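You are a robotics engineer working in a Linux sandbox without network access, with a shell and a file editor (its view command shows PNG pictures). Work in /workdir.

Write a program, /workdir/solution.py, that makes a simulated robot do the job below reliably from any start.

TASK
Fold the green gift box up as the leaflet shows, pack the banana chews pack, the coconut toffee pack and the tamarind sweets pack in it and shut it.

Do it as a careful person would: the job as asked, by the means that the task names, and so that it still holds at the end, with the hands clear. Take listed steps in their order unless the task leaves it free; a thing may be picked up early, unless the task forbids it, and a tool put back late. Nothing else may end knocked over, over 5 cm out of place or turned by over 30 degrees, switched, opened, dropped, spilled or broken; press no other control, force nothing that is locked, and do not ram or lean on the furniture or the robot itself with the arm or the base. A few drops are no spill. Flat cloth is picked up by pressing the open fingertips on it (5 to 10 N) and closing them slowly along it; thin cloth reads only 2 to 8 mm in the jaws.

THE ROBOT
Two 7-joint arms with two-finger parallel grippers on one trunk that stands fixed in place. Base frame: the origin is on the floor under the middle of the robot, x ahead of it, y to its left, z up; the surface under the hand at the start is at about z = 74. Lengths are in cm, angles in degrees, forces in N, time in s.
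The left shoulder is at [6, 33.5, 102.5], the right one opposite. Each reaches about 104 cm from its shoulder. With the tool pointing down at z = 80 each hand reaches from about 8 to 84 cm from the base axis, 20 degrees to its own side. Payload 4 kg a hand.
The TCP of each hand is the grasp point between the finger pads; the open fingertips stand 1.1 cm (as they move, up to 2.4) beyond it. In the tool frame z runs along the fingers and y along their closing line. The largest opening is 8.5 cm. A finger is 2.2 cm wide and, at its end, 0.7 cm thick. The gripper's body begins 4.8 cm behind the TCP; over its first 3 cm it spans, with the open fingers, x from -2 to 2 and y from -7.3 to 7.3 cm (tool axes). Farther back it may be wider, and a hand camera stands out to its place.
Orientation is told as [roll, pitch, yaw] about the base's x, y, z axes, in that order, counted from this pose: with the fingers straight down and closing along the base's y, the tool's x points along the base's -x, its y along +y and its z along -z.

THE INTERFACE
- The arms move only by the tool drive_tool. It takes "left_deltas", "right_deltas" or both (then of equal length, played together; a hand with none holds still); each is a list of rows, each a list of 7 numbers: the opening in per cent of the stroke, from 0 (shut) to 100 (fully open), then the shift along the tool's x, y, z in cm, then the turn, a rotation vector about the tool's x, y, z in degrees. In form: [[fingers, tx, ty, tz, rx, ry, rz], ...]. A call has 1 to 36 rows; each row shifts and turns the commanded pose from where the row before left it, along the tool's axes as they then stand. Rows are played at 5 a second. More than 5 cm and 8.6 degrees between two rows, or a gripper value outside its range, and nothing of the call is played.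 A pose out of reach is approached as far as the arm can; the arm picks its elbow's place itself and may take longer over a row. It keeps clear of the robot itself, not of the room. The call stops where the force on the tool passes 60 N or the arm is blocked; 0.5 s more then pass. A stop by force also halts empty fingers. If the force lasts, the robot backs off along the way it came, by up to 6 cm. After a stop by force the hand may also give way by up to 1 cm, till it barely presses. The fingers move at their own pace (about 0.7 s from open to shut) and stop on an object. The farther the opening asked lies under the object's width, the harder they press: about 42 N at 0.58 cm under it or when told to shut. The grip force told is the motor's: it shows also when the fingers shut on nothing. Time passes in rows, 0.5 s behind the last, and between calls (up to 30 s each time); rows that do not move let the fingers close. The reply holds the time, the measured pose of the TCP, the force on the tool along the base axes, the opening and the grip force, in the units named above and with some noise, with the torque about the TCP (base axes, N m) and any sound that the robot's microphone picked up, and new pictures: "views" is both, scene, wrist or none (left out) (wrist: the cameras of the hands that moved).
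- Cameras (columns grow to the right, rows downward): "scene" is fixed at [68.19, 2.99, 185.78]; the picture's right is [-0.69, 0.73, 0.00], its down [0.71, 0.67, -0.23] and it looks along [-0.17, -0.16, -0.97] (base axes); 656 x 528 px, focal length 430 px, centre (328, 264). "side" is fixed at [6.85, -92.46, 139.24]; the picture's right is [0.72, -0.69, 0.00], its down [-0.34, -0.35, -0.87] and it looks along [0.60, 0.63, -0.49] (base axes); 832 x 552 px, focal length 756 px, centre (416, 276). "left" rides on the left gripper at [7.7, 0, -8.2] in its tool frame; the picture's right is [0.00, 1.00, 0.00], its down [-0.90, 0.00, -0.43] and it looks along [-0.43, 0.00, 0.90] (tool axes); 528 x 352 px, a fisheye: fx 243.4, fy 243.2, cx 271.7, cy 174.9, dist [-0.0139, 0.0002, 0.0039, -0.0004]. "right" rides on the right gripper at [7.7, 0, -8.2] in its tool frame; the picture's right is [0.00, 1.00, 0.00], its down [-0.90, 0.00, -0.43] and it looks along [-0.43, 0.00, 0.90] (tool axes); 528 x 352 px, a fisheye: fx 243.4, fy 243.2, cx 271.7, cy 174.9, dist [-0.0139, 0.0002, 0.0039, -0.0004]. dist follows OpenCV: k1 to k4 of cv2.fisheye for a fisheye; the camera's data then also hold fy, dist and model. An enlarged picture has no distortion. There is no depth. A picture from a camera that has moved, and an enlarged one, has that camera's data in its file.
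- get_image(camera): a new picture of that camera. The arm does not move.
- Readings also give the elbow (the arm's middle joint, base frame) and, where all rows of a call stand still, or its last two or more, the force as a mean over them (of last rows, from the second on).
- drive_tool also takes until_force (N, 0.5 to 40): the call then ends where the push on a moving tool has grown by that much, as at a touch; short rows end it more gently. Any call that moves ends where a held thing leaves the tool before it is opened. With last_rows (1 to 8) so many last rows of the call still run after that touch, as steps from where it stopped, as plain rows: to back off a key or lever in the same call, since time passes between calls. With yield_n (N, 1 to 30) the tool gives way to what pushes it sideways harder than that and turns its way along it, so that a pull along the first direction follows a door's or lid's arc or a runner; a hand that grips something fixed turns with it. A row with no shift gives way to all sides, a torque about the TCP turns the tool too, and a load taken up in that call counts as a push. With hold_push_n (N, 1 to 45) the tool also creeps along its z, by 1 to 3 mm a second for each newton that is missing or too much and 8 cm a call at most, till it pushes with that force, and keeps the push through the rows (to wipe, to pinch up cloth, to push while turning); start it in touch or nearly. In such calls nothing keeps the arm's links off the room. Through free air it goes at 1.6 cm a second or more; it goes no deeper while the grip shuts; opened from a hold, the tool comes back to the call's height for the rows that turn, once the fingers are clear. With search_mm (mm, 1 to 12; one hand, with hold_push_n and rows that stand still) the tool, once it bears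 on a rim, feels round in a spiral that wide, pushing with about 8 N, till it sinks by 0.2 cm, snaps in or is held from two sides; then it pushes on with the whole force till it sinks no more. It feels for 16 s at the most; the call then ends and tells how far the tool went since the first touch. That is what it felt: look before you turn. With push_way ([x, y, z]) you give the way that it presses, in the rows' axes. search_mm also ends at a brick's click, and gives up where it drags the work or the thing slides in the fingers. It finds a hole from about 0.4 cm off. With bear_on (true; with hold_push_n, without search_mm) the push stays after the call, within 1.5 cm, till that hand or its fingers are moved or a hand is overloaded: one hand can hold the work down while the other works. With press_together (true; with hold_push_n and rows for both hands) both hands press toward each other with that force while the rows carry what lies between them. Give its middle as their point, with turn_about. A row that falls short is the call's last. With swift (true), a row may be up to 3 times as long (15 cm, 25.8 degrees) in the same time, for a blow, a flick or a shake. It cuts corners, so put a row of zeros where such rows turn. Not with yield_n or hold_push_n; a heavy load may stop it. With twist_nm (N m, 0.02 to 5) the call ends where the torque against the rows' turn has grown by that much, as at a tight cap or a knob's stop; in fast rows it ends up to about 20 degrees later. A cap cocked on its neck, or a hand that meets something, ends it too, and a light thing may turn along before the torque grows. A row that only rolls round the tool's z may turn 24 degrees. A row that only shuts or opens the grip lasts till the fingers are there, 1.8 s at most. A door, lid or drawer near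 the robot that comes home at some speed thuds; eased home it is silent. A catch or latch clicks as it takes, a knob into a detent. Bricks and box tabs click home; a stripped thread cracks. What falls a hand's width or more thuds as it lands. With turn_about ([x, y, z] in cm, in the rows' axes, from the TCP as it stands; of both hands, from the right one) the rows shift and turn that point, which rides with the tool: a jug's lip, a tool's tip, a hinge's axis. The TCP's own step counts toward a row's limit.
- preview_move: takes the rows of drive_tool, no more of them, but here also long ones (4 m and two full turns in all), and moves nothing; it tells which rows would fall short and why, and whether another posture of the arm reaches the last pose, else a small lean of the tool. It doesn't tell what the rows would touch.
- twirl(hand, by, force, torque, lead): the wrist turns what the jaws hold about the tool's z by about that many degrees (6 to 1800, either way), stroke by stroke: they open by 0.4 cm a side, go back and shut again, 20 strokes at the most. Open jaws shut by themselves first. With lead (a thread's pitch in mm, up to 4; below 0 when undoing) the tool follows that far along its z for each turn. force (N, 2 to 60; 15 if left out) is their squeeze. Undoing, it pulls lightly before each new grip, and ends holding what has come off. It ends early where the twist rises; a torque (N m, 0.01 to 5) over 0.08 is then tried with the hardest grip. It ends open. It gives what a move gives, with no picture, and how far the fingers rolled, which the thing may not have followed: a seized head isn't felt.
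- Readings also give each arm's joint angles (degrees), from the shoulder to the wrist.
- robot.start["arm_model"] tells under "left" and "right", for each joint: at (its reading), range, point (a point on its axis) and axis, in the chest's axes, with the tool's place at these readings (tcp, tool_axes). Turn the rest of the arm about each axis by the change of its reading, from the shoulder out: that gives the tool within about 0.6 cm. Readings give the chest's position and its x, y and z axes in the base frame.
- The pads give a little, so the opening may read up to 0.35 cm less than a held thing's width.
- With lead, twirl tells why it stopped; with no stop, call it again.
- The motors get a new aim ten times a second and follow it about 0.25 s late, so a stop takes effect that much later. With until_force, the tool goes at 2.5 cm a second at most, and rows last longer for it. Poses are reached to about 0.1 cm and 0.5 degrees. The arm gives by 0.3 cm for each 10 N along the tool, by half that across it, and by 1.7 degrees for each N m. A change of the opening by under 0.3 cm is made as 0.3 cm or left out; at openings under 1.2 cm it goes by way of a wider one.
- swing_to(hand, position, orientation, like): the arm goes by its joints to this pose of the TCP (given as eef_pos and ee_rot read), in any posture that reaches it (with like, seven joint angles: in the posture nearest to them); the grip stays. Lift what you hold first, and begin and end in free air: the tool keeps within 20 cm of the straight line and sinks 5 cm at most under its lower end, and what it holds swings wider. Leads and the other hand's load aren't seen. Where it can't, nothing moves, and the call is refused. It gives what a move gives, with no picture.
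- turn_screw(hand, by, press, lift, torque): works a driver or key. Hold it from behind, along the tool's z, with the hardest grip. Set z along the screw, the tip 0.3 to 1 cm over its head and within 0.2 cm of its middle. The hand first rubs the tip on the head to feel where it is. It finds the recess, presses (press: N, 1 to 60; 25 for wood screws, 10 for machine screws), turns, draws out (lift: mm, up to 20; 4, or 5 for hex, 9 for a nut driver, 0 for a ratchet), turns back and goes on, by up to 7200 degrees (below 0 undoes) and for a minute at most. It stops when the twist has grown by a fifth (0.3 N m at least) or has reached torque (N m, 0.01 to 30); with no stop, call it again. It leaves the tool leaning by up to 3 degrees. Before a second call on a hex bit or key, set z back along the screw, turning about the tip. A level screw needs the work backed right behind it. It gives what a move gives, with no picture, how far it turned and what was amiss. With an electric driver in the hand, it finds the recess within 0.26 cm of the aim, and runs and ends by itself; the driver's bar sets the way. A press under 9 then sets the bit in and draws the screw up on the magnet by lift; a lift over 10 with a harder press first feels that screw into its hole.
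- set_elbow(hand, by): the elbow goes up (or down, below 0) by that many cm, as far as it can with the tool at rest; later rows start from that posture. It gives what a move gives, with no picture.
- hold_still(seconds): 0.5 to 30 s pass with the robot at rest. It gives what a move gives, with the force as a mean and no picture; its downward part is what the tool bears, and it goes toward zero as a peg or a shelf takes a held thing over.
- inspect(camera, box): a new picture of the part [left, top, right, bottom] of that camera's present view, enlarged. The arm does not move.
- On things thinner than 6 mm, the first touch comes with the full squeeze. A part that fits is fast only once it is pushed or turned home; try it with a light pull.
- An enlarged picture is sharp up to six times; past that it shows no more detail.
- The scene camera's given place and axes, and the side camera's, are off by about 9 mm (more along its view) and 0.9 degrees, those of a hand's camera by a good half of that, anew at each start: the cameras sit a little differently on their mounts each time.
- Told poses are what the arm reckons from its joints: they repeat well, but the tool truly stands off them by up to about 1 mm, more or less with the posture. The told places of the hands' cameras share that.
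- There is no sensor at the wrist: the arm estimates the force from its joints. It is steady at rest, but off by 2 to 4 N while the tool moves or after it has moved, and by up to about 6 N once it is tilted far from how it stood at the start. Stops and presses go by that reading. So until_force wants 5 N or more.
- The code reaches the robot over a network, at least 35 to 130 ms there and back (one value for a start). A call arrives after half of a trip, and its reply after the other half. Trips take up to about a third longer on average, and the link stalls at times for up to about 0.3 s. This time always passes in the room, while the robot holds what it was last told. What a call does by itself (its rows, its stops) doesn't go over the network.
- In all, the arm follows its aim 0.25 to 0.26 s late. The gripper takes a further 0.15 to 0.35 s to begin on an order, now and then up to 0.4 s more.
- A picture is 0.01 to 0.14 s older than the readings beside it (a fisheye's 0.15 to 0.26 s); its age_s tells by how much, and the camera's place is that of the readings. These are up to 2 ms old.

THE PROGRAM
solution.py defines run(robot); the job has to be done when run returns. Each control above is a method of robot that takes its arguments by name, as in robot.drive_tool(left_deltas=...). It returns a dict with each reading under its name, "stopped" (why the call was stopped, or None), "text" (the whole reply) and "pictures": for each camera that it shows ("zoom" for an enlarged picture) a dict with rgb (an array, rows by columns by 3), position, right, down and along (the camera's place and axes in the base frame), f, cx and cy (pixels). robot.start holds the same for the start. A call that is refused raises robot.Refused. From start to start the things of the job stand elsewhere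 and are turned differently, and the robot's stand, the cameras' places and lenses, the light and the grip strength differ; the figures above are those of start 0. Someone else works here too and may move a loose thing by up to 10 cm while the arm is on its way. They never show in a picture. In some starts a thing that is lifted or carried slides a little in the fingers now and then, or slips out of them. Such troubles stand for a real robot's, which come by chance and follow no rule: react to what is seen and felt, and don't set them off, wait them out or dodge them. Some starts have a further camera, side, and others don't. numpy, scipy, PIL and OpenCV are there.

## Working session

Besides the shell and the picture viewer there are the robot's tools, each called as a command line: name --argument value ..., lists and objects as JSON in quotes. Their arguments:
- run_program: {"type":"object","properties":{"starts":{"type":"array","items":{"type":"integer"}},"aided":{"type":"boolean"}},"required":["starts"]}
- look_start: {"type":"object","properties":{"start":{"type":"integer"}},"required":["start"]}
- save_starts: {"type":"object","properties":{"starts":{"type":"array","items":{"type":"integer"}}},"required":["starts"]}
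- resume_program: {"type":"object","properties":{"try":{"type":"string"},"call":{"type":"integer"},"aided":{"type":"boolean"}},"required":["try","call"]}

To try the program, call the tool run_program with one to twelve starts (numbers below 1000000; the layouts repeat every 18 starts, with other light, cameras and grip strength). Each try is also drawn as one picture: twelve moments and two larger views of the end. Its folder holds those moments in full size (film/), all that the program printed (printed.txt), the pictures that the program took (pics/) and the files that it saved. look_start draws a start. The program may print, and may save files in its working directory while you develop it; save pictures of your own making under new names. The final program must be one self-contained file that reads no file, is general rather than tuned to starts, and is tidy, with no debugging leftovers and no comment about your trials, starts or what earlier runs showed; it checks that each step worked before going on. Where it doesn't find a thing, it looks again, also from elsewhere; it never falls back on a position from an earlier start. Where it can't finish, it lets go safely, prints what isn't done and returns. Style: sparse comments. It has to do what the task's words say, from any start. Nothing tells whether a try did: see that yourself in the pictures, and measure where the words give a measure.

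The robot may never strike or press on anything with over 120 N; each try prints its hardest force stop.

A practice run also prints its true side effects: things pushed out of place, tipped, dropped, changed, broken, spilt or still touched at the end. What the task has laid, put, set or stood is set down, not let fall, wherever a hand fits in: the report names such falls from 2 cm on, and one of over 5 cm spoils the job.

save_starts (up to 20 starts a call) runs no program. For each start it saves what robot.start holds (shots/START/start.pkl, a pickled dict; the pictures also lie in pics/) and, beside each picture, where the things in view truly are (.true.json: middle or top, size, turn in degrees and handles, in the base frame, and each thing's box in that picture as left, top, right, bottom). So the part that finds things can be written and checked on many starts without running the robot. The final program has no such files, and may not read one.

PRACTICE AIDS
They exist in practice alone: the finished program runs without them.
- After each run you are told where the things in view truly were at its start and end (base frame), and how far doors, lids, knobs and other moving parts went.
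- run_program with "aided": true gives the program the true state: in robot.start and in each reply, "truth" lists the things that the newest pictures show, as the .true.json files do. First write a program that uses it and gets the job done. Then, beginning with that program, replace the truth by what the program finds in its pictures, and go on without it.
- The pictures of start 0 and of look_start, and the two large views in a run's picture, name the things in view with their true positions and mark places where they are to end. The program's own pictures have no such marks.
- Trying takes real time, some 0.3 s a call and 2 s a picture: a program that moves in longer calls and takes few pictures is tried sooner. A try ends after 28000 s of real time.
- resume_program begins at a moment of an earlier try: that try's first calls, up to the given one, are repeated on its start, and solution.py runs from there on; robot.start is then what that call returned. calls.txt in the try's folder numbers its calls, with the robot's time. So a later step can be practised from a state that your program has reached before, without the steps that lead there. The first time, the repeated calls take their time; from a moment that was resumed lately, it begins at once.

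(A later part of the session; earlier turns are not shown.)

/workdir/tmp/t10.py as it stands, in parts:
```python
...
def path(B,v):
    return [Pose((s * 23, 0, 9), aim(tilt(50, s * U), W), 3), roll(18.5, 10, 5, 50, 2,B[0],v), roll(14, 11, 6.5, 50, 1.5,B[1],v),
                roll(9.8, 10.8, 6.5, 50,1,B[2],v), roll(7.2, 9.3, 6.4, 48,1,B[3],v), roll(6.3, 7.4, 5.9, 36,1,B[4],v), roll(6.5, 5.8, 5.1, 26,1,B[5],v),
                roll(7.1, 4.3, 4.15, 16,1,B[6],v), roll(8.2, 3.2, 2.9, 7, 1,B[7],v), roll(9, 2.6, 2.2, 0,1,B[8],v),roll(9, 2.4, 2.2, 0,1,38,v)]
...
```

```bash
cd /workdir && python3 - <<'E'
import glob,cv2,numpy as np,os
def tile(p,t,w=320,h=256):
    im=cv2.resize(cv2.imread(p),(w,h)); cv2.putText(im,t,(4,18),0,0.55,(0,255,255),2); return im
rows=[]
for s in ('12071','4250','14307','10953'):
    z=sorted(glob.glob(f'runs/077_start{s}/pics/*_zoom.png'))[12:20]
    z=z[:7]
    rows.append(np.hstack([tile(p,s+' '+os.path.basename(p)[:3],270,230) for p in z]))
cv2.imwrite('tmp/m3.png',np.vstack(rows))
# the lay-out phase of the two runs that took longest there
rows=[]
for s in ('10953','4250'):
    P=sorted(glob.glob(f'runs/077_start{s}/pics/*.png'))
    first=[i for i,p in enumerate(P) if 'zoom' in p][0]
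    print(s,[os.path.basename(p)[:-4] for p in P[:first]])
E
```

```text
10953 ['000_left', '000_right', '000_scene', '000_side', '005_scene', '006_left', '007_right', '010_left', '023_left', '025_left', '038_left', '043_left', '044_right', '049_left', '050_right', '055_left', '056_right', '061_left', '062_right', '067_left', '068_right', '073_left', '074_right', '079_left', '080_right', '085_left', '086_right', '091_left', '092_right', '097_left', '098_right', '103_left', '104_right', '108_left', '109_right', '111_left', '113_right', '115_left', '116_right', '118_left', '119_right']
4250 ['000_left', '000_right', '000_scene', '000_side', '004_scene', '005_left', '006_right', '009_right', '022_right', '024_left', '038_left', '041_left', '053_left', '058_left', '059_right', '064_left', '065_right', '070_left', '071_right', '076_left', '077_right', '079_left', '080_right', '083_left', '084_right', '086_left', '087_right']
```

View /workdir/tmp/m3.png

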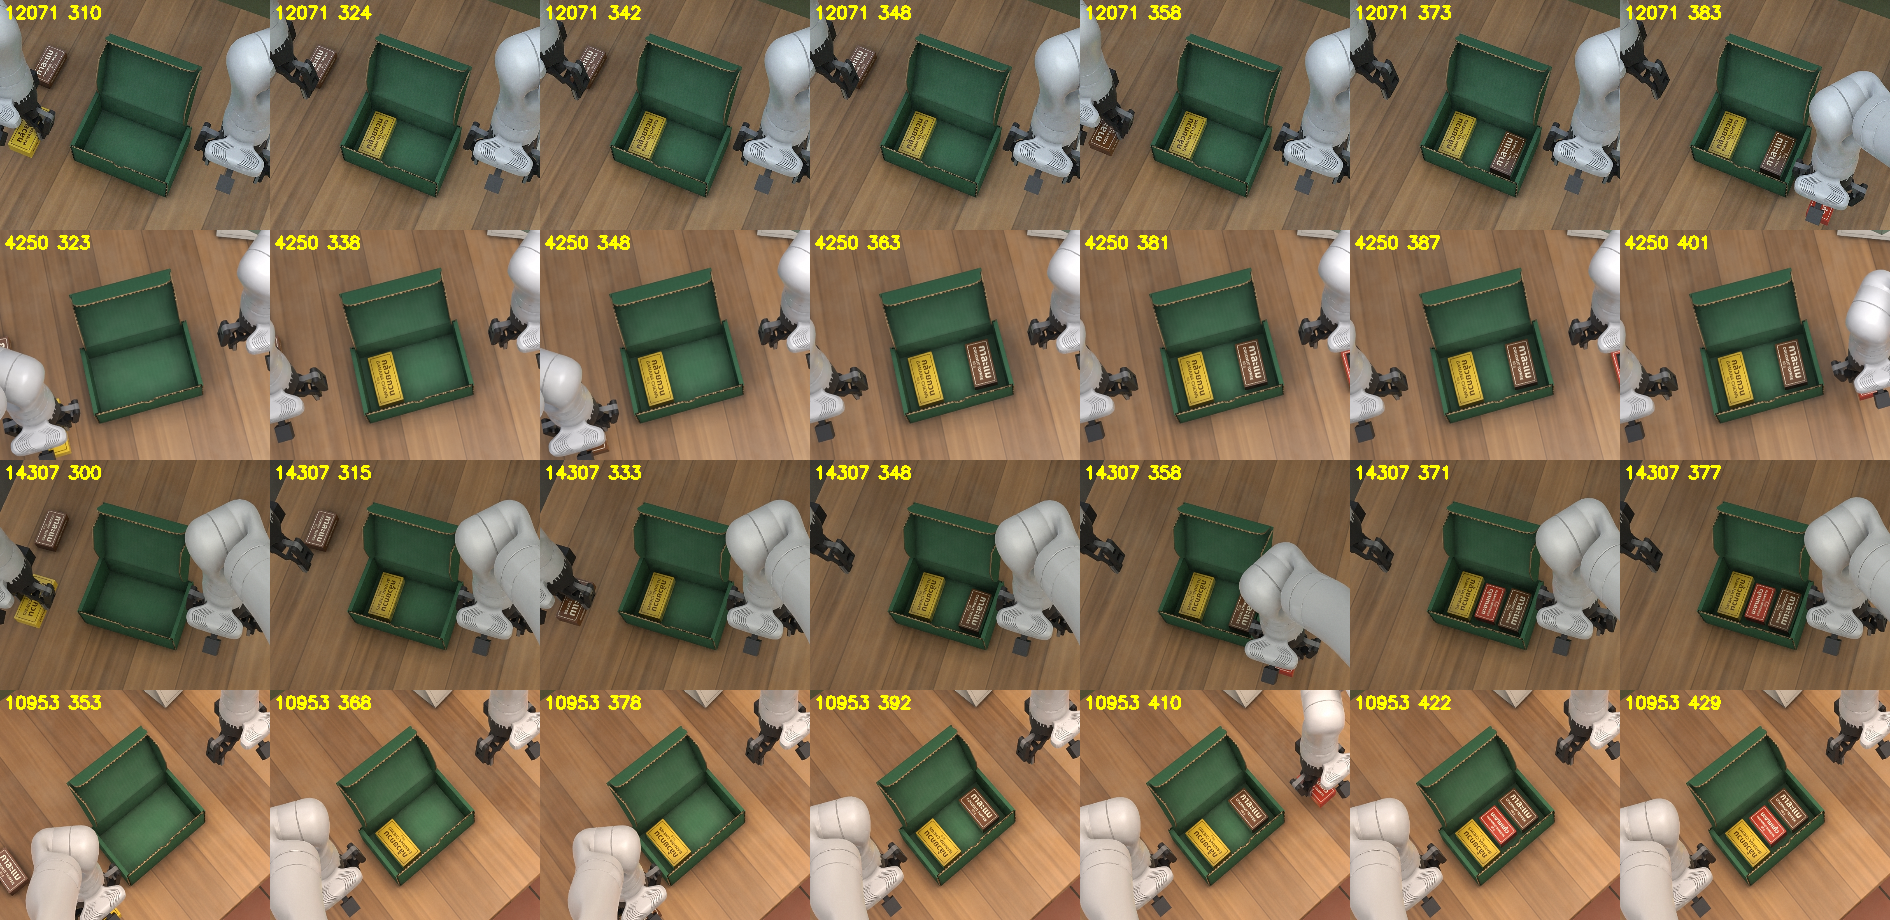

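```bash
cd /workdir && python3 - <<'E'
import glob,cv2,numpy as np,os
def tile(p,t,w=300,h=200):
    im=cv2.resize(cv2.imread(p),(w,h)); cv2.putText(im,t,(4,18),0,0.55,(0,255,255),2); return im
rows=[]
for s,a,b,h in (('12071',325,360,'left'),('4250',364,403,'right'),('14307',316,335,'left'),('10953',393,412,'right')):
    P=[p for p in sorted(glob.glob(f'runs/077_start{s}/pics/*_{h}.png')) if a<=int(os.path.basename(p)[:3])<=b]
    print(s,[os.path.basename(p)[:3] for p in P])
    T=[tile(p,s+' '+os.path.basename(p)[:-4]) for p in P][:7]
    T+= [T[0]*0]*(7-len(T))
    rows.append(np.hstack(T))
cv2.imwrite('tmp/m4.png',np.vstack(rows))
E
for s in 12071:280:312 4250:318:356 14307:272:294 10953:345:366; do IFS=: read n a b <<<"$s"; echo == $n; sed -n "${a},${b}p" runs/077_start$n/calls.txt | awk '{printf "%s:%s:%s ",$1,$2,substr($4,1,5)}'; echo; done
```

```text
12071 ['325', '328', '343', '346', '349', '352', '359']
4250 ['365', '367', '383', '385', '389', '391', '395', '403']
14307 ['316', '319', '325', '327', '334']
10953 ['394', '397', '402', '404', '412']
== 12071
280:740.4:drive 281:740.4:get_i 282:742.5:drive 283:742.6:inspe 284:742.7:get_i 285:742.7:get_i 286:745.9:drive 287:746.0:get_i 288:749.8:drive 289:751.6:drive 290:753.5:drive 291:754.7:drive 292:755.9:drive 293:758.6:drive 294:759.9:drive 295:763.0:drive 296:764.8:drive 297:766.3:drive 298:767.1:drive 299:768.8:drive 300:768.9:inspe 301:768.9:get_i 302:769.0:get_i 303:771.7:drive 304:771.7:get_i 305:774.1:drive 306:774.1:inspe 307:774.2:get_i 308:774.3:get_i 309:776.7:drive 310:776.8:get_i 311:780.9:drive 312:782.7:drive 
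== 4250
318:818.9:get_i 319:821.5:drive 320:821.6:inspe 321:821.8:get_i 322:821.9:get_i 323:825.3:drive 324:825.3:get_i 325:827.9:drive 326:829.7:drive 327:831.0:drive 328:832.2:drive 329:834.4:drive 330:835.6:drive 331:838.4:drive 332:839.7:drive 333:842.9:drive 334:844.6:drive 335:845.4:drive 336:846.4:drive 337:848.2:drive 338:848.2:inspe 339:848.4:get_i 340:848.4:get_i 341:850.9:drive 342:851.0:get_i 343:854.0:drive 344:854.2:inspe 345:854.3:get_i 346:854.4:get_i 347:857.6:drive 348:857.7:get_i 349:858.3:get_i 350:858.4:get_i 351:868.2:drive 352:868.3:get_i 353:872.0:drive 354:873.6:drive 355:875.7:drive 356:877.0:drive 
== 14307
272:717.7:get_i 273:719.8:drive 274:719.9:inspe 275:720.0:get_i 276:720.0:get_i 277:723.5:drive 278:723.6:get_i 279:727.3:drive 280:729.0:drive 281:730.4:drive 282:732.8:drive 283:734.0:drive 284:734.1:get_i 285:737.2:drive 286:737.3:get_i 287:741.1:drive 288:742.9:drive 289:744.2:drive 290:745.4:drive 291:748.0:drive 292:748.0:inspe 293:748.1:get_i 294:748.1:get_i 
== 10953
345:835.1:drive 346:835.1:get_i 347:838.2:drive 348:838.3:inspe 349:838.4:get_i 350:838.4:get_i 351:842.4:drive 352:842.4:get_i 353:845.3:drive 354:847.2:drive 355:849.1:drive 356:850.3:drive 357:850.4:get_i 358:853.1:drive 359:853.2:get_i 360:857.9:drive 361:859.5:drive 362:861.4:drive 363:862.8:drive 364:864.7:drive 365:864.7:inspe 366:864.8:get_i 
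```

View /workdir/tmp/m4.png

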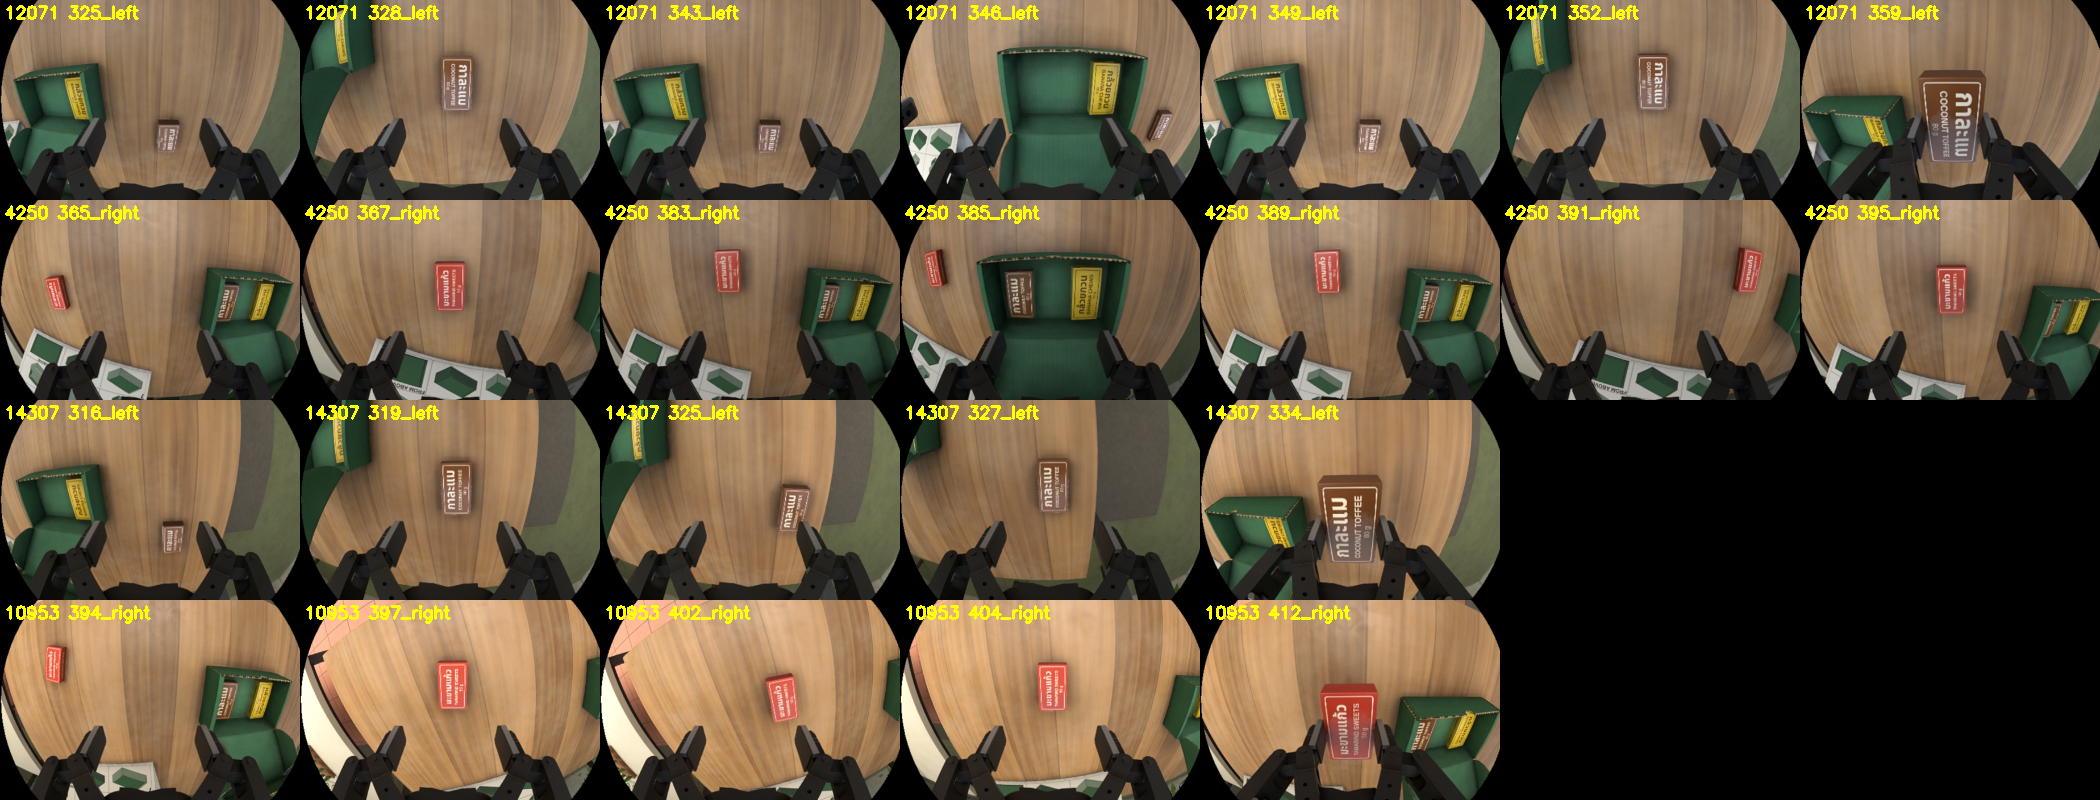

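```bash
cd /workdir && python3 - <<'E'
import glob,cv2,numpy as np,os
def tile(p,t,w=240,h=160):
    im=cv2.resize(cv2.imread(p),(w,h)); cv2.putText(im,t,(4,14),0,0.45,(0,255,255),1); return im
rows=[]
for d in sorted(glob.glob('runs/077_start*')):
    s=d.split('start')[-1]
    P=sorted(glob.glob(d+'/pics/*.png'))
    first=[i for i,p in enumerate(P) if 'zoom' in p][0]
    P=[p for p in P[4:first]]
    n=[int(os.path.basename(p)[:3]) for p in P]
    single=[p for p,k in zip(P,n) if not any(0<abs(k-m)<=2 and os.path.basename(q)[4:]!=os.path.basename(p)[4:] and ('scene' in q or 'scene' in p or abs(k-m)==1) for q,m in zip(P,n))]
    print(s,[os.path.basename(p)[:-4] for p in single])
    T=[tile(p,s+' '+os.path.basename(p)[:-4]) for p in single][:8]
    if T:
        T+=[T[0]*0]*(8-len(T)); rows.append(np.hstack(T))
cv2.imwrite('tmp/m5.png',np.vstack(rows))
z=sorted(glob.glob('runs/077_start2016/pics/*_zoom.png'))[-6:]
cv2.imwrite('tmp/m6.png',np.vstack([np.hstack([tile(p,os.path.basename(p),480,400) for p in z[i:i+3]]) for i in (0,3)]))
E
tail -42 runs/077_start2016/calls.txt | awk '{printf "%s:%s:%s ",$1,$2,substr($4,1,5)}'
```

```text
10953 ['010_left', '023_left', '025_left', '038_left', '111_left', '113_right']
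12071 ['009_left', '023_left', '026_left', '038_left']
13189 ['010_left', '023_left', '026_left', '039_left', '050_left', '052_right']
14307 ['009_left', '021_left', '024_left', '037_left']
2016 ['009_left', '022_left', '025_left', '039_left']
3133 ['010_left', '022_left']
4250 ['009_right', '022_right', '024_left', '038_left', '041_left', '053_left']
5367 ['010_left', '023_left', '026_left', '040_left']
6484 ['010_left', '023_left']
7601 ['010_left', '024_left', '027_left', '040_left']
8729 ['010_left', '022_left', '025_left', '037_left']
9835 ['010_left', '022_left']
328:803.7:get_i 329:807.4:drive 330:807.5:get_i 331:809.6:drive 332:809.6:inspe 333:809.7:get_i 334:809.8:get_i 335:814.1:drive 336:814.1:get_i 337:816.5:drive 338:816.6:inspe 339:816.7:get_i 340:816.8:get_i 341:819.7:drive 342:824.5:drive 343:825.8:drive 344:828.2:drive 345:828.3:get_i 346:830.6:drive 347:830.7:inspe 348:830.8:get_i 349:830.9:get_i 350:840.1:drive 351:842.7:hold_ 352:847.0:drive 353:850.0:drive 354:852.4:drive 355:852.4:inspe 356:852.5:get_i 357:852.6:get_i 358:855.5:drive 359:860.2:drive 360:867.4:drive 361:870.8:drive 362:886.4:hold_ 363:889.1:drive 364:892.6:drive 365:894.9:drive 366:895.0:inspe 367:895.1:get_i 368:895.1:get_i 369:899.5:drive 
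```

View /workdir/tmp/m5.png

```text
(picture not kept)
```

View /workdir/tmp/m6.png

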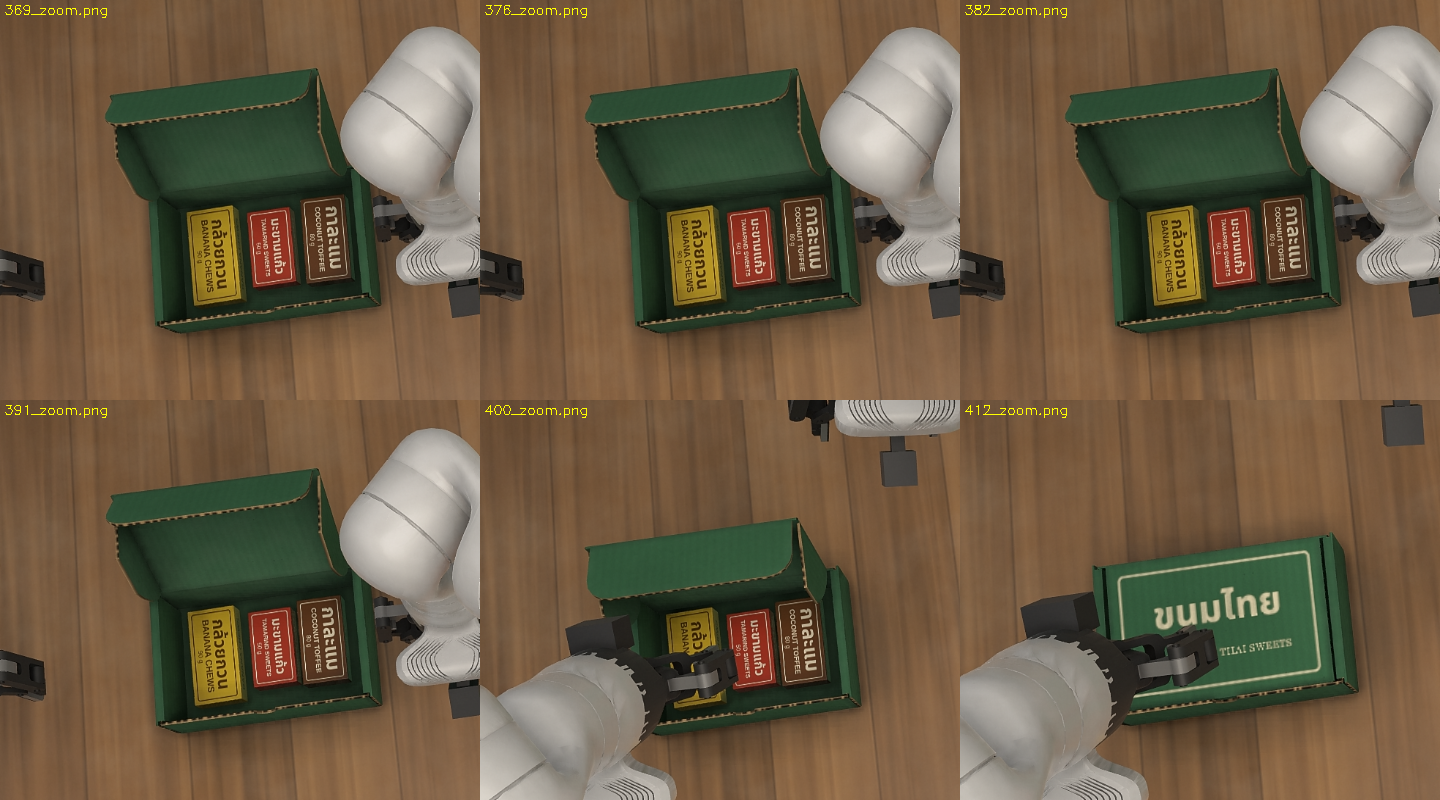

